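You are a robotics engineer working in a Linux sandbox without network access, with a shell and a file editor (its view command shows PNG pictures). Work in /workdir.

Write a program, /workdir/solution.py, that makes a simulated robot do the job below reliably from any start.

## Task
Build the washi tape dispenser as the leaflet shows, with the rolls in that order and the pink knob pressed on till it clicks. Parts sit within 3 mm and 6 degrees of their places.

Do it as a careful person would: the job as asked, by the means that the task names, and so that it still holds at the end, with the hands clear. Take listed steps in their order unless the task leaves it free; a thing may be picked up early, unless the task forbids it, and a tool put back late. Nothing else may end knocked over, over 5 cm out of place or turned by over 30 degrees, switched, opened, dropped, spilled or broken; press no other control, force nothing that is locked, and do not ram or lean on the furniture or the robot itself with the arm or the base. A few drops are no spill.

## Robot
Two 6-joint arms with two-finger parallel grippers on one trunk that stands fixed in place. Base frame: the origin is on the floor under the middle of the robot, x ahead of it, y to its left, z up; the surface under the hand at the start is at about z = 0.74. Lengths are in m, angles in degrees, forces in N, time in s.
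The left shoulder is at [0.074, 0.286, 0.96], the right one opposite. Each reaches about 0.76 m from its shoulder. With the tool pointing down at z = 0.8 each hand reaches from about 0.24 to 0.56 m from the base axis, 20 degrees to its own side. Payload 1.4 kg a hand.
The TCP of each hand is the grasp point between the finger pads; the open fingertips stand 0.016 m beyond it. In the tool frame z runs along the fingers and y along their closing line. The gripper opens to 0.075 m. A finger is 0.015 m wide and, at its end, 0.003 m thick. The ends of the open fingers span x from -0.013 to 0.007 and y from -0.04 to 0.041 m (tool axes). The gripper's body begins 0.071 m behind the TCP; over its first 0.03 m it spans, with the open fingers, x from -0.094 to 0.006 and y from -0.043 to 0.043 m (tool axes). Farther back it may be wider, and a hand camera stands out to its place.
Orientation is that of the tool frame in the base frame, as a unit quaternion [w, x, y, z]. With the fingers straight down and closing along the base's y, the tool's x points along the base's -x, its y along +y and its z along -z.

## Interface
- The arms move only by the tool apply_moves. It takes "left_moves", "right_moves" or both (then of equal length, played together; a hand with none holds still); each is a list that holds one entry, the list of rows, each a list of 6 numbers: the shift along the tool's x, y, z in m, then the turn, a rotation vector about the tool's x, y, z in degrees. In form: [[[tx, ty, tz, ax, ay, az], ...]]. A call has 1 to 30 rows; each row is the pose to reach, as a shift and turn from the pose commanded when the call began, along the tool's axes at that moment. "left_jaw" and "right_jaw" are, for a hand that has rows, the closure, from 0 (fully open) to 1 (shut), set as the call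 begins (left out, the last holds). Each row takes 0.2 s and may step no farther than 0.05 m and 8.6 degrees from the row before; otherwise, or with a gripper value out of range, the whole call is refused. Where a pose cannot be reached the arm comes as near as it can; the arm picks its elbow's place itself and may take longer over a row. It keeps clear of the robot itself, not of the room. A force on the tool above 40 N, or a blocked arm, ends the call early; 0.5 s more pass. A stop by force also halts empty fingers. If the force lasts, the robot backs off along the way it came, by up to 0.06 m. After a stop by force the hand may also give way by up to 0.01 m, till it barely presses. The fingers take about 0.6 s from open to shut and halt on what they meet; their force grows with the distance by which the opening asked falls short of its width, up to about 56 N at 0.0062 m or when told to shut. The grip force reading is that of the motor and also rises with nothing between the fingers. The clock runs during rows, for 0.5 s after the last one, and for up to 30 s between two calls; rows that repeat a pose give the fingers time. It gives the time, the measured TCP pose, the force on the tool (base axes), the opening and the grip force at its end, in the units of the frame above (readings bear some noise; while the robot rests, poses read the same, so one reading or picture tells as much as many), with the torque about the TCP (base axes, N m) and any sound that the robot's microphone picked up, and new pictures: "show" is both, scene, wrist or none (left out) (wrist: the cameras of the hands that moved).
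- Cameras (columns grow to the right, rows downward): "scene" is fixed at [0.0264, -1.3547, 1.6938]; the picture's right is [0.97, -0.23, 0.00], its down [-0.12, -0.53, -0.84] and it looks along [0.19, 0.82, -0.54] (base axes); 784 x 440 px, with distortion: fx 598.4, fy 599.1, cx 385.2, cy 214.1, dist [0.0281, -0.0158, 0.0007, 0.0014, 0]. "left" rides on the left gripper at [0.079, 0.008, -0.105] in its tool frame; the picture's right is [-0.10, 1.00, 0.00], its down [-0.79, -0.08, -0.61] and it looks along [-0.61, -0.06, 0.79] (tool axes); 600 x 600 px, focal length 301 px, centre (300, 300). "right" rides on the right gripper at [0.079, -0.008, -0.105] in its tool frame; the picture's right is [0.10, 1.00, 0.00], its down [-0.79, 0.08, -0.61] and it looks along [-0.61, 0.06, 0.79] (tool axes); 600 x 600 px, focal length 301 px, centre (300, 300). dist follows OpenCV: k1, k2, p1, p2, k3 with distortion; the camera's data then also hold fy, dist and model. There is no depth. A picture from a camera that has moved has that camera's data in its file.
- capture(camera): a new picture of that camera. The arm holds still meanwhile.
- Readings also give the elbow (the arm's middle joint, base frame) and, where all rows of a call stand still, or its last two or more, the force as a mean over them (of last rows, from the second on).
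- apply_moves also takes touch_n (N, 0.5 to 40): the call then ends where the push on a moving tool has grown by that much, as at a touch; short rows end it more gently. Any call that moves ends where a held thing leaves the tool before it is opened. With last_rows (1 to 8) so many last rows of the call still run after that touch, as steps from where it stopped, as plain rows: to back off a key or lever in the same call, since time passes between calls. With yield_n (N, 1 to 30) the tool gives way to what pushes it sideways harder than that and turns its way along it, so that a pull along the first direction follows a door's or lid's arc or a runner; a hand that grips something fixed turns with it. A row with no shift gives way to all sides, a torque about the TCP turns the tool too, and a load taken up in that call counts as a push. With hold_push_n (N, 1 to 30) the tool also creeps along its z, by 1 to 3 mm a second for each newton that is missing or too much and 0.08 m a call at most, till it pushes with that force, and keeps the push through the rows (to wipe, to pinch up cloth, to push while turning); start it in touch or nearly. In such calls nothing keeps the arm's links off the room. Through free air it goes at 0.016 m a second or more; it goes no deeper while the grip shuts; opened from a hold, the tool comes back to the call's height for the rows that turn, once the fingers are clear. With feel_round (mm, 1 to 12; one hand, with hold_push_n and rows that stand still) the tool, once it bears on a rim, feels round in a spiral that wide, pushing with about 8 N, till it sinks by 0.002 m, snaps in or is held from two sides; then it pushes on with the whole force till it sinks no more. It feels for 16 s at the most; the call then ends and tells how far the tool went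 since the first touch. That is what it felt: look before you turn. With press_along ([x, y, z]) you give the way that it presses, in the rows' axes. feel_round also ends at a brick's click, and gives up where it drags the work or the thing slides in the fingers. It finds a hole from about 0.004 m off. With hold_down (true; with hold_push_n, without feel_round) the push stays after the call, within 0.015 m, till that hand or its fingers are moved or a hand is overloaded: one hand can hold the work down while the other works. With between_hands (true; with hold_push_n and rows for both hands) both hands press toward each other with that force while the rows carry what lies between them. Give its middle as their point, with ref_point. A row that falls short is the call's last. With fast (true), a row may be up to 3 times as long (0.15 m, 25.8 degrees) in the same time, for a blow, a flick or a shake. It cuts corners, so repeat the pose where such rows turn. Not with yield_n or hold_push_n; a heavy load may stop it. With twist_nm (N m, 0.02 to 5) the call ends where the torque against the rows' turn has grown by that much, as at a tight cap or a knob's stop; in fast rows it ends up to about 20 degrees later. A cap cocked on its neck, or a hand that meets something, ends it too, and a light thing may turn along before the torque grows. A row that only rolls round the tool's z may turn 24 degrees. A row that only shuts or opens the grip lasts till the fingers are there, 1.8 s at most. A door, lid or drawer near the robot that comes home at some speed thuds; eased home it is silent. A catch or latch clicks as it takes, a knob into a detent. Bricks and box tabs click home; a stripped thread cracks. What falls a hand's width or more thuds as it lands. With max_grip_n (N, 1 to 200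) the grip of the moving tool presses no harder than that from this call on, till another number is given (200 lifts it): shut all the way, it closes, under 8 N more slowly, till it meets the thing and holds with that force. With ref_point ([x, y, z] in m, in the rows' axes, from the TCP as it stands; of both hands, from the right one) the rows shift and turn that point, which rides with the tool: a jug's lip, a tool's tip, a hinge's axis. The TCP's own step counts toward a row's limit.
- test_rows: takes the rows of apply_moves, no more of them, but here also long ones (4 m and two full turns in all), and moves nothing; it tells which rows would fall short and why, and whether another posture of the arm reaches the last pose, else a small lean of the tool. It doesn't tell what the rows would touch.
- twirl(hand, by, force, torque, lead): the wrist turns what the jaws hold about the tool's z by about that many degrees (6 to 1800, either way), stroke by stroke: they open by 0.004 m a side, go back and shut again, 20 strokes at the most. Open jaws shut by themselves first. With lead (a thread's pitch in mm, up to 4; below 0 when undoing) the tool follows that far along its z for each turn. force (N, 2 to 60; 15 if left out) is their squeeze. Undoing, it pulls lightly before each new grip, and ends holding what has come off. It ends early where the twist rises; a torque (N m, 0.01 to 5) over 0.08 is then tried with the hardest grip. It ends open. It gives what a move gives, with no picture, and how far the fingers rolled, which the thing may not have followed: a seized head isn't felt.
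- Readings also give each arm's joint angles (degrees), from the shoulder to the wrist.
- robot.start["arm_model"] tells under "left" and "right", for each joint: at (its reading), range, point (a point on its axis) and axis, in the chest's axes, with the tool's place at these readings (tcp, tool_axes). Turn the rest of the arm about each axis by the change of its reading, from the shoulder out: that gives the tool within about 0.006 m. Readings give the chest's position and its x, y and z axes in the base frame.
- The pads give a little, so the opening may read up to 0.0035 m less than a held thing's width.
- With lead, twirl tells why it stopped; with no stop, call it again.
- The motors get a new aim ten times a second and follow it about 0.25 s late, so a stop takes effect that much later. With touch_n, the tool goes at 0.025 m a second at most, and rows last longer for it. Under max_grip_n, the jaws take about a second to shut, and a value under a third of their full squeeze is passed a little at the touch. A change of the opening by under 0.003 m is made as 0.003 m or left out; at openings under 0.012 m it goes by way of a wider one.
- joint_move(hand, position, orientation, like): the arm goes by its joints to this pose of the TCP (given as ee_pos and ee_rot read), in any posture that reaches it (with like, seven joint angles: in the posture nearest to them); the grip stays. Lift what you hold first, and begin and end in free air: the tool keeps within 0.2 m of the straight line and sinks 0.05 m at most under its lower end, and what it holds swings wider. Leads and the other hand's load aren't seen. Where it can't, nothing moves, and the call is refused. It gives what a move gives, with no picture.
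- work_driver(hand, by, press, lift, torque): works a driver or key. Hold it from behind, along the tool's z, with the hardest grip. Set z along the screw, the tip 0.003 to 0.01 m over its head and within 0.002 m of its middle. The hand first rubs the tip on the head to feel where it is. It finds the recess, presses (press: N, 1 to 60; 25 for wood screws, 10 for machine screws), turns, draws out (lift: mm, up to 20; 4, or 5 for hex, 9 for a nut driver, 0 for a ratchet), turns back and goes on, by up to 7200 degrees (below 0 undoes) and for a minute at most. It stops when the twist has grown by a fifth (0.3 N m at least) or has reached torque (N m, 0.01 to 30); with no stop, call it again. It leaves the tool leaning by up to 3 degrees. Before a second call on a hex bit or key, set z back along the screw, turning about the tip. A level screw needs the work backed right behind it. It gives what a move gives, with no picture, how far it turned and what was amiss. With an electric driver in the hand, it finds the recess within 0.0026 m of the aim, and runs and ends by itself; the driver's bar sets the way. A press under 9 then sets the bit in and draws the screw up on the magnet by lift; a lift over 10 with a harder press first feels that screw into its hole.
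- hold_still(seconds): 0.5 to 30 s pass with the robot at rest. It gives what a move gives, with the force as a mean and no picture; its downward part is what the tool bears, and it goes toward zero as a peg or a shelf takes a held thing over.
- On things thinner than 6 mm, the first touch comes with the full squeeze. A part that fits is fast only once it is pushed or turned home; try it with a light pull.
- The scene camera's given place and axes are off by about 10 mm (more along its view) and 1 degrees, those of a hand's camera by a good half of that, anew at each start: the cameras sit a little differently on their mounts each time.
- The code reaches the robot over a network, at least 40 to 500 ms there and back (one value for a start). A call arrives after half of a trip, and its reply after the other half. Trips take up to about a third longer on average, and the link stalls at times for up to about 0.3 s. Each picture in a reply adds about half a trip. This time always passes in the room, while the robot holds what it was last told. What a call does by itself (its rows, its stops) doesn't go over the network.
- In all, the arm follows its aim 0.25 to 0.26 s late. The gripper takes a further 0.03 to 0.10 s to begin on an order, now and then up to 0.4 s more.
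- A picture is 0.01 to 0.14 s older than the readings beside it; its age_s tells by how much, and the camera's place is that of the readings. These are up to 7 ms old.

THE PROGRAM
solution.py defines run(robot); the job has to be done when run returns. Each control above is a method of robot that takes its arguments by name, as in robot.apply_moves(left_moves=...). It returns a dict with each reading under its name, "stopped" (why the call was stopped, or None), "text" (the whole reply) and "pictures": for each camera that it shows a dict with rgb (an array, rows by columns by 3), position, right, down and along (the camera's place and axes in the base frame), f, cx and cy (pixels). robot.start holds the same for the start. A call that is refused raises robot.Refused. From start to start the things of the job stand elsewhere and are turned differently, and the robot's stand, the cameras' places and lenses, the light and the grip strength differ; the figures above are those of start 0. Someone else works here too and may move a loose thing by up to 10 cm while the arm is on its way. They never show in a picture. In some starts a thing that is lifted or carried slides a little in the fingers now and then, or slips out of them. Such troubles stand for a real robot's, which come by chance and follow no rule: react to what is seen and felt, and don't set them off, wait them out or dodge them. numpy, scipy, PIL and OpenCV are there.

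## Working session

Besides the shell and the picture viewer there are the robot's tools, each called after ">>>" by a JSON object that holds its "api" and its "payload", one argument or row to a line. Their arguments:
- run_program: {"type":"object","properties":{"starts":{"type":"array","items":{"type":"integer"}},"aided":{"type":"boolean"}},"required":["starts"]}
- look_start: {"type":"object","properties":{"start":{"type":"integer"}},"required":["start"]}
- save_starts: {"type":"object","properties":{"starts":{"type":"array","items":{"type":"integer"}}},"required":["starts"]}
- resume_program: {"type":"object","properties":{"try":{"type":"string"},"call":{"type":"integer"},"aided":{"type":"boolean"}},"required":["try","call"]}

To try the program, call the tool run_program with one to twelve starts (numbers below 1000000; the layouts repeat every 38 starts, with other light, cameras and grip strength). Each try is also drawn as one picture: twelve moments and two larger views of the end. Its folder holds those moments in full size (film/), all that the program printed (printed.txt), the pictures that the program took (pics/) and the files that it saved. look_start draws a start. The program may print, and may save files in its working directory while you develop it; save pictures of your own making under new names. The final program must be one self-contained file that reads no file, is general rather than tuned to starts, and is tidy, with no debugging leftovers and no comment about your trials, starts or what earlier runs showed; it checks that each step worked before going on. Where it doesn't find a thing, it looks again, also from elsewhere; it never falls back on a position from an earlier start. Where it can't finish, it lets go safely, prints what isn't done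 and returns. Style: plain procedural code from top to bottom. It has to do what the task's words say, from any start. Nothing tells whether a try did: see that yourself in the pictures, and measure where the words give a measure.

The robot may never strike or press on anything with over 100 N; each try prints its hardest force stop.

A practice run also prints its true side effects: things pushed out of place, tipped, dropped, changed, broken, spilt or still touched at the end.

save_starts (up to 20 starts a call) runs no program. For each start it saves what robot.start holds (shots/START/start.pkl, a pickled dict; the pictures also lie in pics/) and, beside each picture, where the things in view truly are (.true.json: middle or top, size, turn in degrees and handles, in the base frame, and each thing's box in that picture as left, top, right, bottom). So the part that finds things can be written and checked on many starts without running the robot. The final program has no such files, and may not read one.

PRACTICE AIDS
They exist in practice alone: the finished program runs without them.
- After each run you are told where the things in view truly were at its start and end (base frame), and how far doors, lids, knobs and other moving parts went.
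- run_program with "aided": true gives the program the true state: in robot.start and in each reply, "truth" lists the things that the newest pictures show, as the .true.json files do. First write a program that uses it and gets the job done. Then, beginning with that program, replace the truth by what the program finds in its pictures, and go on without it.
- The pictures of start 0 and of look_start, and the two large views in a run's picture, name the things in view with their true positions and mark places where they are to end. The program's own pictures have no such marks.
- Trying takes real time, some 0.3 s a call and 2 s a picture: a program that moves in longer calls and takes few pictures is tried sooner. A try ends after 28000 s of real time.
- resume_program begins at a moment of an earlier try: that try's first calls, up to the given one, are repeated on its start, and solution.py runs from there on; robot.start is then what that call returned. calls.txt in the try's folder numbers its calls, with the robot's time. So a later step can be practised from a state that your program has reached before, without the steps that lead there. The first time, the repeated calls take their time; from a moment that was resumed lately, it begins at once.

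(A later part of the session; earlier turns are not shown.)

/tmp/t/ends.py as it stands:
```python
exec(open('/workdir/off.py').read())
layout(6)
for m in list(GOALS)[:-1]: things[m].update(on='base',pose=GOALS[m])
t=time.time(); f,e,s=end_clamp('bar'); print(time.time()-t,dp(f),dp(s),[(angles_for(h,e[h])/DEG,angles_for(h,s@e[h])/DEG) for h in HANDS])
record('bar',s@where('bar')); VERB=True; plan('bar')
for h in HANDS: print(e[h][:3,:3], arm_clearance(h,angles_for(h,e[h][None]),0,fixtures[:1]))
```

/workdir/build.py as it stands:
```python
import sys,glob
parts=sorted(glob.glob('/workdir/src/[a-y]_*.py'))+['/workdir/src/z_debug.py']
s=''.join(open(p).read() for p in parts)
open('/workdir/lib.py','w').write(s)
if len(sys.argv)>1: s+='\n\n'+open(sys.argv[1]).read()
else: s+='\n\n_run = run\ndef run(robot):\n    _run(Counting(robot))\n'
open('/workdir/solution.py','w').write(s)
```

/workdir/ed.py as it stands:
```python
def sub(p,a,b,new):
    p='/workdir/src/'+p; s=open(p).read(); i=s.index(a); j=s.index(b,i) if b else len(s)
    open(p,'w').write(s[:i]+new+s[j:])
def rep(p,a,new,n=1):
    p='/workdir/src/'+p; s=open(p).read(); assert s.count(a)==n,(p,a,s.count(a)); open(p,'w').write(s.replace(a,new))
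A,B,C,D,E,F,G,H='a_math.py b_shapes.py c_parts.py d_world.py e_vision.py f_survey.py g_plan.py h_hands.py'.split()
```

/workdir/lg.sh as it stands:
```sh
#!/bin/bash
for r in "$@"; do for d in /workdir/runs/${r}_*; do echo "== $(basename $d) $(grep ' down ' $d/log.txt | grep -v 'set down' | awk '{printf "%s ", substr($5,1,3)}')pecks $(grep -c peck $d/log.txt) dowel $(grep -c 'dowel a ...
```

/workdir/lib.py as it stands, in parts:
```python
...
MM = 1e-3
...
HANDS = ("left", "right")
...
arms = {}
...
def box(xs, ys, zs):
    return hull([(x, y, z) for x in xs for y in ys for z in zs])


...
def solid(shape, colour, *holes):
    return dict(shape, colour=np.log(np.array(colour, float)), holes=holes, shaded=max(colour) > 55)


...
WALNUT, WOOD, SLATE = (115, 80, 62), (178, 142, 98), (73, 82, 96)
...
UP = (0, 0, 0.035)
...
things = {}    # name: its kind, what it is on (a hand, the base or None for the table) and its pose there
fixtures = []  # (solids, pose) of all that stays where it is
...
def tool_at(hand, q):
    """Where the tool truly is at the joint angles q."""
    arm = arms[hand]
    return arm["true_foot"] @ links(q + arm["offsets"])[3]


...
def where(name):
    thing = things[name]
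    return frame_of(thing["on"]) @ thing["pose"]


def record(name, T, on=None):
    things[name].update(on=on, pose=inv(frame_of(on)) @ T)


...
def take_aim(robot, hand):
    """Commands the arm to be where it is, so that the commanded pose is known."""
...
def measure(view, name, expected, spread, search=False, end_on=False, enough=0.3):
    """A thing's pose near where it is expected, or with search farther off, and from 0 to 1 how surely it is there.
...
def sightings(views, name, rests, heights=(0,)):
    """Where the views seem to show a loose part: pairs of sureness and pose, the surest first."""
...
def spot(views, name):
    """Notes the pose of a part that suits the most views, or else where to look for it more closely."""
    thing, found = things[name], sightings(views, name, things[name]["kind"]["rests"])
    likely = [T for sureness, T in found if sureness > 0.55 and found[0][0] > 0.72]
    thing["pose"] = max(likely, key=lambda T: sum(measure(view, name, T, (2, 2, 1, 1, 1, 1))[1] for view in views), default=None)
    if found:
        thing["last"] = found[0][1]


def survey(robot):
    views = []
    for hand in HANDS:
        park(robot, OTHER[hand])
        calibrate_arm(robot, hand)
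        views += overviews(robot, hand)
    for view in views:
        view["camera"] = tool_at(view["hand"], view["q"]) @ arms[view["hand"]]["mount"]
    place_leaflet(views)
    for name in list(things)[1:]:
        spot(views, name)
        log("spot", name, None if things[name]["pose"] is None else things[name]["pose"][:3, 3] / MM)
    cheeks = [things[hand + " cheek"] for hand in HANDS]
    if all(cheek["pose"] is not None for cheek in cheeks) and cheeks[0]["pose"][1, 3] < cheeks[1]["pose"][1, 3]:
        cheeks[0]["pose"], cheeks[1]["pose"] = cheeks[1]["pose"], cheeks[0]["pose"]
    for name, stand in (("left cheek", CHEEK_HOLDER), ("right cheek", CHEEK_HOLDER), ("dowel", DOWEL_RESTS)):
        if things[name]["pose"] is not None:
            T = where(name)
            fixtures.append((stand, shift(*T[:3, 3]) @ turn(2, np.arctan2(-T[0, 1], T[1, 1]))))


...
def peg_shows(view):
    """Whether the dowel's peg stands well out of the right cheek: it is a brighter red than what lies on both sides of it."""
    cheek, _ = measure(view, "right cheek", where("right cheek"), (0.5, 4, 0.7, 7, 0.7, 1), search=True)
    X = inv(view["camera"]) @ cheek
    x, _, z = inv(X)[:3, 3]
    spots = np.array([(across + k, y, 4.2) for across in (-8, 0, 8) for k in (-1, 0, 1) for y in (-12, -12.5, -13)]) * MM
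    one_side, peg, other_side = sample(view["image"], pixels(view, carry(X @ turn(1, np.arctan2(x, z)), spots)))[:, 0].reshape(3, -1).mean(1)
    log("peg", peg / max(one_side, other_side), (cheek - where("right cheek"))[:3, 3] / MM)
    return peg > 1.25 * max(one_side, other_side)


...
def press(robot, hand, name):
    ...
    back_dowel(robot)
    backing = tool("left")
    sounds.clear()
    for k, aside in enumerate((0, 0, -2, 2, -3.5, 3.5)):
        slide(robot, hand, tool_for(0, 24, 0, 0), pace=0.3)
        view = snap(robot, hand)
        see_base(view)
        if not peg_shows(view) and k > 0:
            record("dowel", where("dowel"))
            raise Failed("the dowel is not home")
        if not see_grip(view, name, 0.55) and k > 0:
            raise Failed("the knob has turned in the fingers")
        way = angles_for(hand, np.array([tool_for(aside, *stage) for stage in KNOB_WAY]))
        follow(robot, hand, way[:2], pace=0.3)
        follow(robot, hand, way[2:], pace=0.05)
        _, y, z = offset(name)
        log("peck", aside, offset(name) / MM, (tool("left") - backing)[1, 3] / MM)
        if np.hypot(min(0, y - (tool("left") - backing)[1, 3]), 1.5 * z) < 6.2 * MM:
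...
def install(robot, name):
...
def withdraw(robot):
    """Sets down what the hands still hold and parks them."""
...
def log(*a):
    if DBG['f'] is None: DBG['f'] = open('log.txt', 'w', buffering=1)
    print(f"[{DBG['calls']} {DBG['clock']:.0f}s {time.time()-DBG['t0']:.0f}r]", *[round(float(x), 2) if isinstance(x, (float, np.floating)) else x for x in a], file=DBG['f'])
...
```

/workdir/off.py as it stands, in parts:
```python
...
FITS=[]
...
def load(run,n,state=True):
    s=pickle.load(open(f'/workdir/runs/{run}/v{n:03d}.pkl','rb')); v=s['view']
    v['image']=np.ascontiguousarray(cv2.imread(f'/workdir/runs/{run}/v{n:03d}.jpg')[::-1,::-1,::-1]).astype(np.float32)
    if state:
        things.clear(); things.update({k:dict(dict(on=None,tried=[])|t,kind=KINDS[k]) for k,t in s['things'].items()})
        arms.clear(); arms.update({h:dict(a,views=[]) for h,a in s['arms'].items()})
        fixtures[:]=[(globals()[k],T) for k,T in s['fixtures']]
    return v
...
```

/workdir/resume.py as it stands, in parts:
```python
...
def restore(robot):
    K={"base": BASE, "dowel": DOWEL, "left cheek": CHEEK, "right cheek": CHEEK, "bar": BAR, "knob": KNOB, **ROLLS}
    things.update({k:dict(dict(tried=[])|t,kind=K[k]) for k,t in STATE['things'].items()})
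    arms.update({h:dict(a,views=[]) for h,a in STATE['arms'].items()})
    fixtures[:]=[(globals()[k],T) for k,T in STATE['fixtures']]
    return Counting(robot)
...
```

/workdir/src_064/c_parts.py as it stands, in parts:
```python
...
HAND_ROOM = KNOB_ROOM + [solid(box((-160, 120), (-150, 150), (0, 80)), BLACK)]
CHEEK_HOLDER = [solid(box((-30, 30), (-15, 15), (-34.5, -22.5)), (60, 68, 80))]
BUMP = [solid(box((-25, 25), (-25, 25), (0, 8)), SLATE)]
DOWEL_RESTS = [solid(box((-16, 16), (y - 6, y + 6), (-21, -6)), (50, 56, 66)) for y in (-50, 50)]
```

```bash
cd /workdir && python3 - <<'E'
exec(open('/workdir/ed.py').read())
rep(H,'''    cheek, _ = measure(view, "right cheek"''','''    cheek, sureness = measure(view, "right cheek"''')
rep(H,'''    return peg > 1.25 * max(one_side, other_side)''','''    return sureness > 0.45 and peg > 1.25 * max(one_side, other_side)''')
rep(H,'''            record("dowel", where("dowel"))
''','''            record("dowel", where("dowel"), "left")
''')
E
python3 build.py; ls runs/065_start850003/state*; cat resume.py; cat exp/ends.py
```

```text
runs/065_start850003/state048.pkl
runs/065_start850003/state066.pkl
runs/065_start850003/state086.pkl
runs/065_start850003/state115.pkl
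runs/065_start850003/state172.pkl
runs/065_start850003/state200.pkl
runs/065_start850003/state234.pkl
runs/065_start850003/state265.pkl
runs/065_start850003/state330.pkl
runs/065_start850003/state400.pkl
runs/065_start850003/state620.pkl
runs/065_start850003/state655.pkl
# resume.py run statefile exp : builds solution.py with an embedded state
import sys,pickle,subprocess,base64
run,st,exp=sys.argv[1:4]
subprocess.run(['python3','build.py',exp])
s=pickle.load(open(f'runs/{run}/{st}.pkl','rb')); s.pop('view',None)
open('solution.py','a').write('''

STATE=pickle.loads(__import__('base64').b64decode(%r))
def restore(robot):
    K={"base": BASE, "dowel": DOWEL, "left cheek": CHEEK, "right cheek": CHEEK, "bar": BAR, "knob": KNOB, **ROLLS}
    things.update({k:dict(dict(tried=[])|t,kind=K[k]) for k,t in STATE['things'].items()})
    arms.update({h:dict(a,views=[]) for h,a in STATE['arms'].items()})
    fixtures[:]=[(globals()[k],T) for k,T in STATE['fixtures']]
    return Counting(robot)
''' % base64.b64encode(pickle.dumps(s)))
print('calls',s.get('calls'))
def run(robot):
    robot=restore(robot); things['base']['seen']=True
    for hand in HANDS: take_aim(robot,hand)
    try: install(robot,'bar')
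    except Failed as why: log('GAVE UP',why)
    withdraw(robot)
```

```bash
cd /workdir && cat > exp/knob2.py <<'E'
def run(robot):
    robot=restore(robot); things['base']['seen']=True
    for hand in HANDS: take_aim(robot,hand)
    try:
        install(robot,'knob'); install(robot,'bar')
    except Failed as why: log('GAVE UP',why)
    withdraw(robot)
E
python3 resume.py 065_start850003 state400 exp/knob2.py
```

```text
calls None
```

>>> {"api": "resume_program", "payload": {
  "try": "065_start850003",
  "call": 400
}}

```text
start 850003: the program ran to its end; ended at 1269 s after 189 calls; force stops 0; side effects: none; picture: runs/066_start850003/film.png
truly, at the start (base frame, m): dispenser cheek middle [0.34, 0.25, 0.773], turned -90.0 degrees; dispenser cheek middle [0.34, -0.09, 0.773], turned -90.0 degrees; patterned roll middle [0.255, -0.226, 0.752], turned -62.0 degrees; patterned roll middle [0.361, 0.304, 0.753], turned -85.0 degrees; patterned roll middle [0.439, -0.217, 0.753], turned -5.0 degrees; patterned roll middle [0.442, 0.215, 0.753], turned -104.0 degrees; patterned roll middle [0.547, -0.067, 0.753], turned 104.0 degrees; patterned roll middle [0.368, 0.422, 0.753], turned -151.0 degrees; dowel middle [0.313, 0.081, 0.767], turned 0.0 degrees; tear bar middle [0.235, 0.227, 0.747], turned 96.0 degrees; end knob middle [0.429, -0.043, 0.755], turned 3.0 degrees; taping board middle [0.43, 0.08, 0.751], turned -90.0 degrees; dispenser base middle [0.476, 0.08, 0.76], turned -90.0 degrees; tape dispenser leaflet middle [0.713, 0.065, 0.873], turned -89.0 degrees
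truly, at the end (base frame, m): dispenser cheek middle [0.491, 0.152, 0.777], turned -90.0 degrees; dispenser cheek middle [0.491, 0.007, 0.777], turned -90.0 degrees; patterned roll middle [0.492, 0.132, 0.784], turned 179.0 degrees; patterned roll middle [0.491, 0.111, 0.784], turned 179.0 degrees; patterned roll middle [0.491, 0.09, 0.784], turned 179.0 degrees; patterned roll middle [0.491, 0.068, 0.784], turned 180.0 degrees; patterned roll middle [0.491, 0.048, 0.784], turned -2.0 degrees; patterned roll middle [0.49, 0.026, 0.784], turned 180.0 degrees; dowel middle [0.492, 0.083, 0.784], turned 180.0 degrees; tear bar middle [0.444, 0.08, 0.766], turned 90.0 degrees; end knob middle [0.491, -0.009, 0.783], turned 0.0 degrees
```

```bash
cd /workdir && python3 build.py; grep "dowel at\|peg\|peck\|FAILED\|plan\|TEXT\|width\|set down" runs/066_start850003/log.txt | sed 's/ [0-9]*s [0-9]*r//' | cut -c1-120 | head -40; grep -n "bar" runs/065_start5077/log.txt | grep -v "measure\|grip" | sed 's/ [0-9]*s [0-9]*r//' | cut -c1-140 | sed -n 2,22p
```

```text
[2] plan knob right 7 0.31 2.72 None
[8] width 27.5 28.5
[24] peg 0.98 [ 0.06  0.08 -0.28]
[27] peck 0 [-2.41 -1.02 -2.59] 0.64
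[37] peg 0.96 [ 0.11  0.32 -0.47]
[37] FAILED the dowel is not home
[49] set down [-1.54 -0.85  2.17 -0.58  0.29  0.32]
[56] set down [-0.38  0.42  0.99  0.26  0.48 -0.04]
[66] plan dowel left 1 0.94 2.83 None
[71] width 27.5 28.6
[83] dowel at 0.14 [ -0.17 144.04  -0.1   -0.08  -0.42  -0.09] [ 1.8  0.  -0.4]
[85] dowel at 0.11 [ -0.51 109.98  -0.9   -0.29   0.24   0.12] [0.9 0.3 0. ]
[87] dowel at 0.08 [ 0.68 79.94 -0.69 -0.28  0.92 -0.02] [ 1.2  1.  -0.2]
[89] dowel at 0.05 [-0.61 50.44 -1.06  0.21  0.18  0.13] [ 1.7  0.9 -0.6]
[91] dowel at 0.03 [-1.32 26.01  0.03  0.17  0.37  0.06] [ 0.5  0.1 -0.5]
[93] dowel at 0.01 [-0.8  14.08 -1.08  0.04  0.01 -0.04] [ 1.7  0.9 -0.6]
[95] dowel at 0 [ 0.01 -0.29 -0.8  -0.32  0.06  0.16] [-1.1  1.3  0.7]
[96] peg 3.13 [-0.52  0.36 -0.14]
[98] plan knob right 6 0.2 3.66 None
[104] width 27.6 28.5
[121] peg 3.12 [ 0.2   0.09 -0.26]
[124] peck 0 [ 0.46 -1.72  0.62] 0.52
[127] TEXT left ['heard: snap']
[127] TEXT right ['heard: snap']
[133] plan bar left 66 2.24 5.65 [ 505. -165.  811.   90.    0.    0.]
[141] width 32.2 33.5
[149] set down [ 0.33 -1.09  3.75 -0.08 -0.17  0.09]
[151] plan bar right 20 0.31 1.54 None
[157] width 13.2 14.0
127:[47] spot bar [522.55 126.8  760.47]
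633:[418] plan bar left 21 0.15 3.62 None
651:[435] down bar 0.0 [ 3.89 -1.65 15.92] [-0.4  1.   4.1]
666:[445] down bar 0.0 [ 4.37 -2.6  23.3 ] [-0.1  0.5  5.9]
672:[448] FAILED the bar does not sit right in the fingers
677:[455] FAILED something lies where the bar was to be set down
682:[463] FAILED something lies where the bar was to be set down
691:[478] plan bar left 50 0.03 7.26 [520.   180.   811.     0.   127.28 127.28]
695:[482] FAILED the bar has moved
696:[484] plan bar left 21 1.56 3.46 None
700:[489] FAILED the bar is not where it was
718:[498] agreed bar 0 0.01 [ 531.36  273.5   809.04    0.83 -124.59 -125.13]
719:[498] agreed bar 0 0.02 [587.58  80.79 762.42  -0.12  -0.19   0.18]
734:[498] sightings bar [(0.99, array([502., 325., 753.])), (0.95, array([502., 324., 752.])), (0.59, array([501., 324., 753.])), (0.55, arr
777:[498] agreed bar 1 0.99 [502.46 324.54 751.82  73.46  66.12 -72.7 ]
778:[498] agreed bar 1 0.99 [502.46 324.54 751.82  73.46  66.12 -72.7 ]
779:[498] agreed bar 1 0.63 [499.91 318.64 767.94 -76.44  82.86  56.93]
780:[498] agreed bar 1 0.57 [503.11 329.64 744.92  -7.82   7.08  84.26]
781:[498] agreed bar 1 0.55 [501.98 329.5  747.68  -3.56   5.45  85.15]
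782:[498] agreed bar 1 0.34 [502.5  321.13 749.74  18.86  -7.36  76.7 ]
783:[498] plan bar left 58 1.02 9.86 [ 520.     60.    811.     41.77 -100.84 -100.84]
```

```bash
cd /workdir && cat src/g_plan.py; sed -n 672,700p runs/065_start5077/log.txt | sed 's/ [0-9]*s [0-9]*r//' | cut -c1-120
```

```text
# ---------------------------------------------------------------- choosing grasps

PLAY, RELAY_COST = 14 * MM, 2.5
HOP = shift(0.04, 0, BOARD_THICKNESS)  # from the table's edge onto the board


def reach_cost(hand, tools, approach):
    """Grows as the arm nears its limits at these tool poses or at the start of their approach; inf beyond them."""
    ends = np.array([tools, shift(*approach) @ tools])
    q = angles_for(hand, ends)
    spare = leeway(hand, q).min(0)
    cost = 4 * np.exp(-np.maximum(spare, 0) / 7) + 0.15 * ((q[0] / [2, 9, 9, 2, 1, 2]) ** 2).sum(-1)
    return np.where((spare > 0) & (tools[..., 2, 2] < -0.2), cost, np.inf)


def hold_costs(hand, what, poses, scene, approach, play, least_gap=0.0):
    """For each pose of a part and each of its grasps: the cost of holding it so, and the tool's pose.

    The fingers need play beyond the part's width.
    """
    costs, chosen = [], []
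    for hold in what["grasps"]:
        tools = poses[:, None] @ what["symmetries"] @ hold["tool"]
        cost = reach_cost(hand, tools, approach)
        order = np.argsort(cost, 1)[:, :8 if len(poses) == 1 else 3]
        tools, cost = np.take_along_axis(tools, order[..., None, None], 1), np.take_along_axis(cost, order, 1)
        able = np.isfinite(cost)
        if able.any():
            gap = arm_clearance(hand, angles_for(hand, tools[able]), min(hold["width"] + play, FULL_OPENING), scene)
            cost[able] += np.where(gap > least_gap, 3 * np.exp(-np.maximum(gap, least_gap) / (3 * MM)), np.inf)
        best = np.arange(len(poses)), cost.argmin(1)
        costs.append(cost[best])
        chosen.append(tools[best])
    return np.stack(costs, 1), np.stack(chosen, 1)


def best_hold(hand, name, T, hold, approach=UP, play=PLAY):
    """The easiest tool pose for this grasp of the part at T, among those that its symmetry allows."""
    what = dict(things[name]["kind"], grasps=[hold])
    cost, tools = hold_costs(hand, what, T[None], hindrances(name, T), approach, play, -3 * MM)
    if not np.isfinite(cost[0, 0]):
        raise Failed("no room for the hand")
    return tools[0, 0]


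def hindrances(name, T):
    """The scene for a hand that holds a part at T; the rolls in the pockets give way to the fingers."""
    among_rolls = name in ROLLS and np.linalg.norm((inv(where("base")) @ T - GOALS[name])[:3, 3]) < 0.01
    return room(name, *[key for key in ROLLS if among_rolls and things[key]["on"] == "base"])


def resting_places(name, way):
    """Poses at which a part may be set down: on the board, with the most room around, and clear of a way at the base."""
    what, scene = things[name]["kind"], room(name)[4:] + [(way, where("base")), (way, shift(z=-0.02) @ where("base"))]
    grid = np.array([(x, y, BOARD_TOP + 0.012) for x in np.arange(0.28, 0.56, 0.015) for y in np.arange(-0.33, 0.34, 0.015)])
    grid = grid[on_board(grid, -0.001) & on_board(grid + [0.04, 0.04, 0]) & on_board(grid - [0.035, 0.04, 0])]
    spots = []
    for spot in grid[np.argsort(0.12 * abs(grid[:, 1]) - clearance(grid, scene, 0.09))]:
        if len(spots) < 8 and all(np.linalg.norm(spot - other) > 0.05 for other in spots):
            spots.append(spot)
    rests = np.array([rz(yaw) @ rest for rest, yaws in what["stands"] for yaw in yaws])
    places = products(shift(*np.array(spots)[:, :2].T, BOARD_TOP), rests)
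    points = carry(places, what["skin"])
    return places[(clearance(points, scene, 0.02).min(1) > 0.012) & on_board(points.reshape(-1, 3)).reshape(len(places), -1).all(1)]


def parking_place(hand, name, hold):
    """Where to leave a part that is held so: lying low and, if that can be, out of the hands' way. None if there is no room."""
    for way in (HAND_ROOM, KNOB_ROOM, []):
        places = resting_places(name, way)
        if len(places):
            costs = hold_costs(hand, dict(things[name]["kind"], grasps=[hold]), places, room(name), UP, PLAY)[0][:, 0]
            if np.isfinite(costs.min()):
                return places[np.argmin(costs + 60 * places[:, 2, 3])]
    return None


def leaning_plan(name):
    """Like plan, for a part that no plain grasp reaches: the fingers may lean sideways or stay higher."""
    what, T, scene = things[name]["kind"], where(name), room(name)[1:]
    least, best = np.inf, None
    for hold in what["grasps"]:
        plain = T @ what["symmetries"] @ hold["tool"]
        plain = plain[(plain[:, 2, 2] < -0.3) & (abs(plain[:, 2, 1]) < 0.7)]
        tips = shift(*(plain @ shift(z=0.012))[:, :3, 3].T) @ turn(2, np.arctan2(-plain[:, 0, 1], plain[:, 1, 1]))
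        leans = (0, 8, 18, 28, 38) if hold["width"] < 0.02 else (0, 8, 14)
        for lean, up, hand in product(leans, (0, 3 * MM, 6 * MM), HANDS) if len(plain) else ():
            opening = hold["width"] + 0.012 * np.tan(lean * DEG) + 9 * MM
            tools = np.concatenate([about(tips, shift(z=up) @ rx(side * lean)) @ plain for side in (1, -1)])
            cost = reach_cost(hand, tools, UP) + lean / 10 + up / (3 * MM) + 1.5 * things[name]["tried"].count((hand, lean))
            cost[hand_clearance(tools, opening, fixtures[:1]) < 0] = np.inf
            able = np.argsort(cost)[:min(12, (cost < least).sum())]
            if len(able):
                gap = arm_clearance(hand, angles_for(hand, tools[able]), opening, scene)
                cost = cost[able] + np.where(gap > -9 * MM, 2 * np.exp(-np.maximum(gap, -9 * MM) / (3 * MM)), np.inf)
                k = able[cost.argmin()]
                if cost.min() < least:
                    least = cost.min()
                    best = hand, dict(hold, tool=inv(T) @ tools[k], aligned=inv(T) @ shift(z=up) @ plain[k % len(plain)],
                                      opening=opening, retreat=-0.035 * tools[k, :3, 2], key=lean), None
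                    log("askew", name, hand, least, hold["width"] / MM, lean, up / MM, gap[cost.argmin()] / MM)
    return best


def outward(name, hand):
    """The direction of this hand's end of a long part."""
    along = where(name)[:3, 1]
    return along * np.sign(along[1]) * SIDE[hand]


def end_pose(hand, name):
    """The easiest pose with the shut fingertips, and nothing else of the hand, just off this hand's end of a long part."""
    what, T, out = things[name]["kind"], where(name), outward(name, hand)
    turns = products(products(rz(np.arange(-120, 121, 10)), ry(np.arange(-40, 41, 5))), rx(np.arange(-40, 41, 5)) @ DOWN)
    tips, flanks = [(carry(turns, np.array(cut) * MM) @ out).min(1) for cut in FINGER_CUTS[:2]]
    tip = np.maximum(T[:3, 3] + out * (what["skin"][:, 1].max() + PLAY) - [0, 0, 3 * MM], [-1, -1, BOARD_TOP - 4 * MM])
    tools = shift(*tip) @ turns[flanks > tips + 4 * MM] @ shift(z=-0.016)
    own_side = ((carry(tools, PALM_SKIN) - T[:3, 3]) @ out).min(1) > 0.028
    cost = reach_cost(hand, tools, UP) + reach_cost(hand, HOP @ tools, UP)
    able = own_side & np.isfinite(cost) & (hand_clearance(tools, 0, fixtures[:1]) > 0.008)
    for move in (shift(z=6 * MM), HOP @ shift(z=6 * MM)):
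        if able.any():
            gap = arm_clearance(hand, angles_for(hand, move @ tools[able]), 0, room(name)[1:])
            cost[able] += np.exp(-np.maximum(gap, -4 * MM) / (3 * MM))
            able[able] = gap > -4 * MM
    log("end pose", hand, able.sum(), cost[able].min(initial=99))
    if not able.any():
        lose(name)
        raise Failed(f"the {name} is out of reach")
    return tools[able][cost[able].argmin()]


def way_out(hand, name, T):
    """How the fingers at T leave a part, and come to it: upward, and as far backward as they can if the part stands tall."""
    backs = [0.035, 0.025, 0.015, 0] if where(name)[2, 3] > BOARD_TOP + 0.055 else [0]
    ways = UP - np.outer(backs, T[:3, 2])
    return ways[np.minimum(leeway(hand, angles_for(hand, shift(*ways.T) @ T)), 3).argmax()]


def plan(name):
    """The hand and grasp to pick a part with, and where to set it down for a new grasp (None: at its goal), or None."""
    what, goal, scene = things[name]["kind"], where("base") @ GOALS[name], room(name)
    prices = np.array([hold["cost"] for hold in what["grasps"]])
    picks, tools, onward, stops = {}, {}, {}, {hand: [None] * len(prices) for hand in HANDS}
    for hand in HANDS:
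        (picks[hand],), (tools[hand],) = hold_costs(hand, what, where(name)[None], scene, UP, PLAY)
        picks[hand] += [0.7 * things[name]["tried"].count((hand, g)) for g in range(len(prices))]
        onward[hand] = hold_costs(hand, what, goal[None], hindrances(name, goal), what["approach"], 3 * MM)[0][0] + prices
        onward[hand][[hand not in what["hands"] or not hold["final"] for hold in what["grasps"]]] = np.inf
    if all(np.isinf(onward[hand]).all() for hand in HANDS):
        raise Failed(f"the place of the {name} is out of reach")
    direct = min((picks[hand] + onward[hand]).min() for hand in HANDS)
    places = resting_places(name, AXLE_WAY) if direct > RELAY_COST else []
    if len(places):
        there = {hand: hold_costs(hand, what, places, scene, UP, PLAY)[0] for hand in HANDS}
        for _ in range(2):
            remaining = RELAY_COST + np.min([(there[hand] + onward[hand]).min(1) for hand in HANDS], 0)
            for hand in HANDS:
                relayed = there[hand] + remaining[:, None] + prices
                for g in np.flatnonzero(relayed.min(0) < onward[hand]):
                    onward[hand][g], stops[hand][g] = relayed[:, g].min(), places[relayed[:, g].argmin()]
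    hand = min(HANDS, key=lambda hand: (picks[hand] + onward[hand]).min())
    g = (picks[hand] + onward[hand]).argmin()
    log("plan", name, hand, g, picks[hand][g], onward[hand][g], None if stops[hand][g] is None else unpose(stops[hand][g]) / ([MM] * 3 + [DEG] * 3))
    if not np.isfinite(picks[hand][g] + onward[hand][g]):
        return None
    hold, T = what["grasps"][g], tools[hand][g]
    return hand, dict(hold, tool=inv(where(name)) @ T, opening=hold["width"] + PLAY, retreat=way_out(hand, name, T), key=g), stops[hand][g]


def shut_in(name):
    """Whether a loose part near the base will be hard to get at once the parts before it are in place."""
    if distance(where(name), where("base")) > 0.22 or where(name)[0, 3] < where("base")[0, 3]:
        return False
    earlier = list(GOALS)[:list(GOALS).index(name)]
    scenes = room(name), room(name, *earlier) + [(things[key]["kind"]["solids"], where("base") @ GOALS[key]) for key in earlier]
    what = things[name]["kind"]
    now, later = [min((hold_costs(hand, what, where(name)[None], scene, UP, PLAY)[0][0] + [hold["cost"] for hold in what["grasps"]]).min()
                      for hand in HANDS) for scene in scenes]
    return later >= (1 if name == "bar" else now + 2)


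def in_the_way(name):
    """The loose parts to move first: those that would be shut in, and those where the dowel or the knob has to pass."""
    loose = [key for key in GOALS if key != name and things[key]["on"] is None and things[key]["pose"] is not None]
    return [key for key in loose if len(things[key]["tried"]) < 4 and shut_in(key)
            or name in ("dowel", "knob") and clearance(carry(where(key), things[key]["kind"]["skin"]), [(KNOB_ROOM, where("base"))]).min() < 0]
[448] FAILED the bar does not sit right in the fingers
[454] VIEW 114 left
[454] grip bar 0.33 [-0.31 -0.09 -0.66 -0.07 -0.97  0.21]
[454] grip wide bar 0.35 [ 2.22 -0.01  2.6   0.16 -4.17  0.16]
[455] set down [ 5.96  0.81 12.26  0.24 -1.52 -0.06]
[455] FAILED something lies where the bar was to be set down
[462] VIEW 115 left
[462] grip bar 0.24 [-0.72 -0.08 -0.71  0.17 -0.27 -0.04]
[462] grip wide bar 0.23 [-1.18 -0.11 -0.2   0.1  -0.31  0.03]
[463] set down [ 4.64 -4.38 14.03 -1.1  -0.99  0.31]
[463] FAILED something lies where the bar was to be set down
[470] still moving [ 0.02 -0.23  0.52 -0.38 -0.12  0.  ]
[471] VIEW 116 left
[471] grip bar 0.34 [-0.16 -0.39 -0.37  0.03 -0.66 -0.16]
[471] grip wide bar 0.53 [ 3.65 -0.21  1.55  0.51 -4.02 -0.4 ]
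[475] VIEW 117 left
[475] grip bar 0.33 [-0.01 -0.4  -0.26  0.02 -0.73 -0.15]
[475] grip wide bar 0.55 [ 4.38 -0.15  0.65  0.72 -3.97 -0.51]
[476] set down [ 1.12  0.25 -1.96 -0.03  0.   -0.05]
[478] plan bar left 50 0.03 7.26 [520.   180.   811.     0.   127.28 127.28]
[482] VIEW 118 left
[482] measure bar 0.51 0.91 0.99 [ 0.25  0.92 -1.41] [-18.18   2.82  -0.03]
[482] measure bar 0.64 0.9 0.99 [ 0.17  2.05 -3.15] [-1.76 -0.75 -0.  ]
[482] FAILED the bar has moved
[484] plan bar left 21 1.56 3.46 None
[489] VIEW 119 left
[489] measure bar 0.22 1.0 0.17 [-3.07  4.78 -2.2 ] [-8.14  5.97 -0.05]
[489] measure bar 0.38 1.0 0.97 [-0.93 -1.37 -0.2 ] [0.85 1.17 2.37]
[489] FAILED the bar is not where it was
```

```bash
cd /workdir && cat > /tmp/t2.py <<'E'
exec(open('/workdir/off.py').read())
import glob,re
for d in sorted(glob.glob('/workdir/runs/06[45]_start*')):
    run=d.split('/')[-1]; s=open(d+'/log.txt').read().split('STATE')[0]
    vs=re.findall(r'VIEW (\d+) (\w+)',s)
    ns=[int(n) for n,h in vs if h=='left'][-3:]+[int(n) for n,h in vs if h=='right'][-3:]
    views=[load(run,n) for n in ns]
    st=pickle.load(open(sorted(glob.glob(d+'/state*.pkl'))[0],'rb'))
    old={k:t['pose'] for k,t in st['things'].items()}
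    for h in HANDS: arms[h].update({k:st['arms'][h][k] for k in('mount','true_foot','offsets')})
    fixtures[:]=[(globals()[k],T) for k,T in st['fixtures']][:4]
    things['base']['pose']=old['base']
    for v in views: v['camera']=tool_at(v['hand'],v['q'])@arms[v['hand']]['mount']
    out=[]
    for name in list(things)[1:]:
        FITS.clear(); spot(views,name)
    for name in list(things)[1:]:
        a,b=things[name]['pose'],old[name]
        if (a is None)!=(b is None): out.append((name,a is None,b is None))
        elif a is not None and 'cheek' not in name and np.linalg.norm((a-b)[:3,3])>.005: out.append((name,(a[:3,3]/MM).round(),(b[:3,3]/MM).round()))
    print(run,out,flush=True)
E
timeout 570 python3 /tmp/t2.py
```

```text
064_start100003 []
064_start1001 []
064_start12007 []
064_start123457 []
064_start2345 []
064_start23456 []
064_start333334 []
064_start421337 []
064_start47111 []
064_start5077 [('bar', array([509., 163., 761.]), array([524., 119., 760.]))]
064_start65536 [('dowel', array([423., 139., 758.]), array([416., 135., 766.]))]
064_start9013 []
065_start250001 []
065_start500009 []
065_start5077 [('bar', array([513., 160., 760.]), array([523., 127., 760.]))]
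065_start604217 [('bar', False, True)]
065_start61020 []
065_start61034 []
065_start61047 []
065_start700001 []
065_start777778 []
065_start850003 []
065_start912345 [('purple', array([639., 103., 753.]), array([637.,  97., 753.]))]
065_start999983 []
```

```bash
cd /workdir && cat > /tmp/t3.py <<'E'
src=open('/tmp/t2.py').read().replace("sorted(glob.glob('/workdir/runs/06[45]_start*'))","['/workdir/runs/064_start65536','/workdir/runs/065_start912345','/workdir/runs/065_start5077']")
src=src.replace("FITS.clear(); spot(views,name)","""
        if (name,run[-4:]) in(('dowel','5536'),('purple','2345'),('bar','5077')):
            for s_,T in sightings(views,name,things[name]['kind']['rests']): print(round(s_,2),(T[:3,3]/MM).round(),np.round([measure(v,name,T,(2,2,1,1,1,1))[1] for v in views],2))
        FITS.clear(); spot(views,name)""")
exec(src)
E
python3 /tmp/t3.py; python3 -c "
import pickle;L=pickle.load(open('/workdir/layouts.pkl','rb'));print([t['centre'] for t in L[65536%38] if t['name']=='dowel'])"
```

```text
0.87 [423. 139. 758.] [0.75 0.   0.72 0.86 0.   0.77]
0.83 [415. 135. 767.] [0.81 0.   0.73 0.64 0.   0.75]
0.64 [416. 135. 767.] [0.82 0.   0.73 0.64 0.   0.77]
0.63 [418. 142. 758.] [0.73 0.   0.63 0.8  0.   0.76]
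0.55 [703. 448. 767.] [0.63 0.55 0.54 0.79 0.   0.  ]
0.5 [418. 118. 758.] [0.52 0.   0.43 0.71 0.   0.55]
0.48 [594. 134. 767.] [0.51 0.12 0.04 0.7  0.15 0.16]
0.47 [594. 134. 767.] [0.46 0.25 0.13 0.78 0.2  0.1 ]
0.36 [698. 449. 758.] [0.65 0.37 0.42 0.44 0.   0.03]
064_start65536 [('dowel', array([423., 139., 758.]), array([416., 135., 766.]))]
0.91 [639. 103. 753.] [0.89 0.91 0.   0.   0.97 0.87]
065_start912345 [('purple', array([639., 103., 753.]), array([637.,  97., 753.]))]
0.75 [523. 124. 761.] [0.44 0.98 0.39 0.35 0.   0.37]
0.68 [510. 163. 760.] [0.62 0.   0.71 0.66 0.   0.55]
0.66 [512. 160. 760.] [0.66 0.   0.7  0.66 0.   0.6 ]
0.66 [513. 160. 760.] [0.73 0.   0.69 0.69 0.   0.68]
0.61 [511. 160. 760.] [0.66 0.   0.7  0.67 0.   0.56]
0.59 [508. 160. 762.] [0.33 0.16 0.29 0.68 0.   0.45]
0.44 [514. 156. 753.] [0.44 0.   0.39 0.29 0.   0.3 ]
0.4 [516. 162. 753.] [0.32 0.04 0.29 0.41 0.   0.47]
065_start5077 [('bar', array([513., 160., 760.]), array([523., 127., 760.]))]
[[0.413, 0.131, 0.767]]
```

```bash
cd /workdir && grep -h "spot dowel" runs/0[4-6]*/log.txt | sed 's/.*spot dowel//; s/[][]//g' | awk '{if($1=="None")n++; else if($3<762)l++; else k++} END{print "none",n,"low",l,"ok",k}'; grep "spot dowel" runs/0[4-6]*/log.txt | sed 's/[][]/ /g' | awk '$NF<762 && $NF!="None"{print $1,$NF}'
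```

```text
none  low 4 ok 115
runs/053_start274/log.txt: 758.21
runs/054_start289/log.txt: 757.62
runs/054_start290/log.txt: 757.98
runs/054_start292/log.txt: 757.91
```

```bash
cd /workdir && for r in 053_start274 054_start289 054_start290 054_start292; do echo == $r; grep "sightings dowel" runs/$r/log.txt | head -1 | sed 's/np.float64//g; s/array//g' | cut -c1-200; sed -n '/plan dowel/,/dowel at/p' runs/$r/log.txt | grep "dowel\|FAILED" | sed 's/ [0-9]*s [0-9]*r//' | head -6 | cut -c1-110; grep -c "dowel at" runs/$r/log.txt; done
```

```text
== 053_start274
[287] plan dowel left 1 0.26 3.14 None
[290] measure dowel 0.66 1.0 1.0 [ 0.24  0.01 -0.28] [-0.54 -0.16  4.87]
[290] measure dowel 0.65 1.0 1.0 [-2.88 -0.09  0.04] [-0.27 -0.14  4.69]
[296] grip dowel 0.63 [-0.51  0.15 -1.09 -0.09 -0.93 -0.14]
[296] grip wide dowel 0.83 [-0.38  0.18 -1.01 -0.21 -1.62 -0.32]
[298] grip dowel 0.7 [ 0.08  0.01  0.08  0.09 -0.24  0.14]
9
== 054_start289
[334 811s 1139r] sightings dowel [(0.35, ([746., 148., 758.])), (0.29, ([739., 342., 767.])), (0.26, ([734., 192., 767.])), (0.26, ([750., 348., 760.]))]
[320] plan dowel left 0 inf 5.97 [550.   -60.   758.     1.42   0.59  45.  ]
[320] askew dowel left 38.99 19.0 18 0.0 -8.75
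[320] askew dowel left 19.18 19.0 18 6.0 -6.08
[320] askew dowel left 15.03 19.0 28 3.0 -5.01
[320] askew dowel left 13.53 19.0 8 0.0 -5.48
[320] askew dowel left 12.9 19.0 8 6.0 -4.76
7
== 054_start290
[537 1173s 1817r] sightings dowel [(0.88, ([ 475., -218.,  758.])), (0.79, ([ 475., -218.,  759.])), (0.78, ([ 475., -218.,  760.])), (0.72, ([ 475., -218.,  759.]))]
[401] plan dowel left 1 0.27 3.1 None
[404] measure dowel 0.53 1.0 0.98 [-5.01 -0.07 -0.39] [-1.52 -0.23  5.52]
[404] measure dowel 0.61 1.0 1.0 [-3.07 -0.04 -0.24] [-0.02 -0.07  2.47]
[406] measure dowel 0.53 1.0 0.99 [0.59 0.01 0.07] [-0.08  0.03  0.61]
[406] measure dowel 0.64 1.0 1.0 [ 2.59  0.01 -0.2 ] [-0.1  -0.05 -1.12]
[406] FAILED the dowel has moved
34
== 054_start292
[279] plan dowel left 1 0.24 2.86 None
[282] measure dowel 0.38 1.0 1.0 [-2.69 -0.06 -0.77] [-1.32 -0.16  3.85]
[282] measure dowel 0.69 1.0 1.0 [-2.65 -0.07 -0.32] [-1.17 -0.2   5.55]
[284] measure dowel 0.63 1.0 1.0 [ 0.08 -0.   -0.21] [-0.14  0.02  0.37]
[284] measure dowel 0.66 1.0 1.0 [ 0.24  0.   -0.18] [-0.16  0.02  1.04]
[291] grip dowel 0.56 [ 0.29  0.09  0.27  0.66 -0.62  1.02]
14
```

```bash
cd /workdir && python3 - <<'E'
exec(open('/workdir/ed.py').read())
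rep(F,'''    thing, found = things[name], sightings(views, name, things[name]["kind"]["rests"])
''','''    thing = things[name]
    found = sightings(views, name, thing["kind"]["rests"][:1 if name in HOLDERS else None])
''')
rep(F,'''    for name, stand in (("left cheek", CHEEK_HOLDER), ("right cheek", CHEEK_HOLDER), ("dowel", DOWEL_RESTS)):
''','''    for name, holder in HOLDERS.items():
''')
rep(F,'fixtures.append((stand, ','fixtures.append((holder, ')
rep(C,'''CHEEK_HOLDER = [solid(box((-30, 30), (-15, 15), (-34.5, -22.5)), (60, 68, 80))]
BUMP = [solid(box((-25, 25), (-25, 25), (0, 8)), SLATE)]
''','''BUMP = [solid(box((-25, 25), (-25, 25), (0, 8)), SLATE)]
CHEEK_HOLDER = [solid(box((-30, 30), (-15, 15), (-34.5, -22.5)), (60, 68, 80))]
''')
s=open('/workdir/src/'+C).read().rstrip('\n')+'\nHOLDERS = {"left cheek": CHEEK_HOLDER, "right cheek": CHEEK_HOLDER, "dowel": DOWEL_RESTS}\n'
open('/workdir/src/'+C,'w').write(s)
E
python3 build.py; tail -8 src/c_parts.py; timeout 570 python3 /tmp/t2.py | grep -v "\[\]"; python3 -c "
print([s%38 for s in (71001,71003,71006,71009,71012,71014,71018,71021,71024,71027,71031,71035)])"
```

```text
AXLE_WAY = [solid(box((-12, 40), (-150, 310), (20, 80)), BLACK)]
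KNOB_ROOM = AXLE_WAY + [solid(box((-55, 70), (-275, -92), (20, 80)), BLACK)]
HAND_ROOM = KNOB_ROOM + [solid(box((-160, 120), (-150, 150), (0, 80)), BLACK)]
BUMP = [solid(box((-25, 25), (-25, 25), (0, 8)), SLATE)]
CHEEK_HOLDER = [solid(box((-30, 30), (-15, 15), (-34.5, -22.5)), (60, 68, 80))]
DOWEL_RESTS = [solid(box((-16, 16), (y - 6, y + 6), (-21, -6)), (50, 56, 66)) for y in (-50, 50)]
HOLDERS = {"left cheek": CHEEK_HOLDER, "right cheek": CHEEK_HOLDER, "dowel": DOWEL_RESTS}
064_start5077 [('bar', array([509., 163., 761.]), array([524., 119., 760.]))]
065_start5077 [('bar', array([513., 160., 760.]), array([523., 127., 760.]))]
065_start604217 [('bar', False, True)]
065_start912345 [('purple', array([639., 103., 753.]), array([637.,  97., 753.]))]
[17, 19, 22, 25, 28, 30, 34, 37, 2, 5, 9, 13]
```

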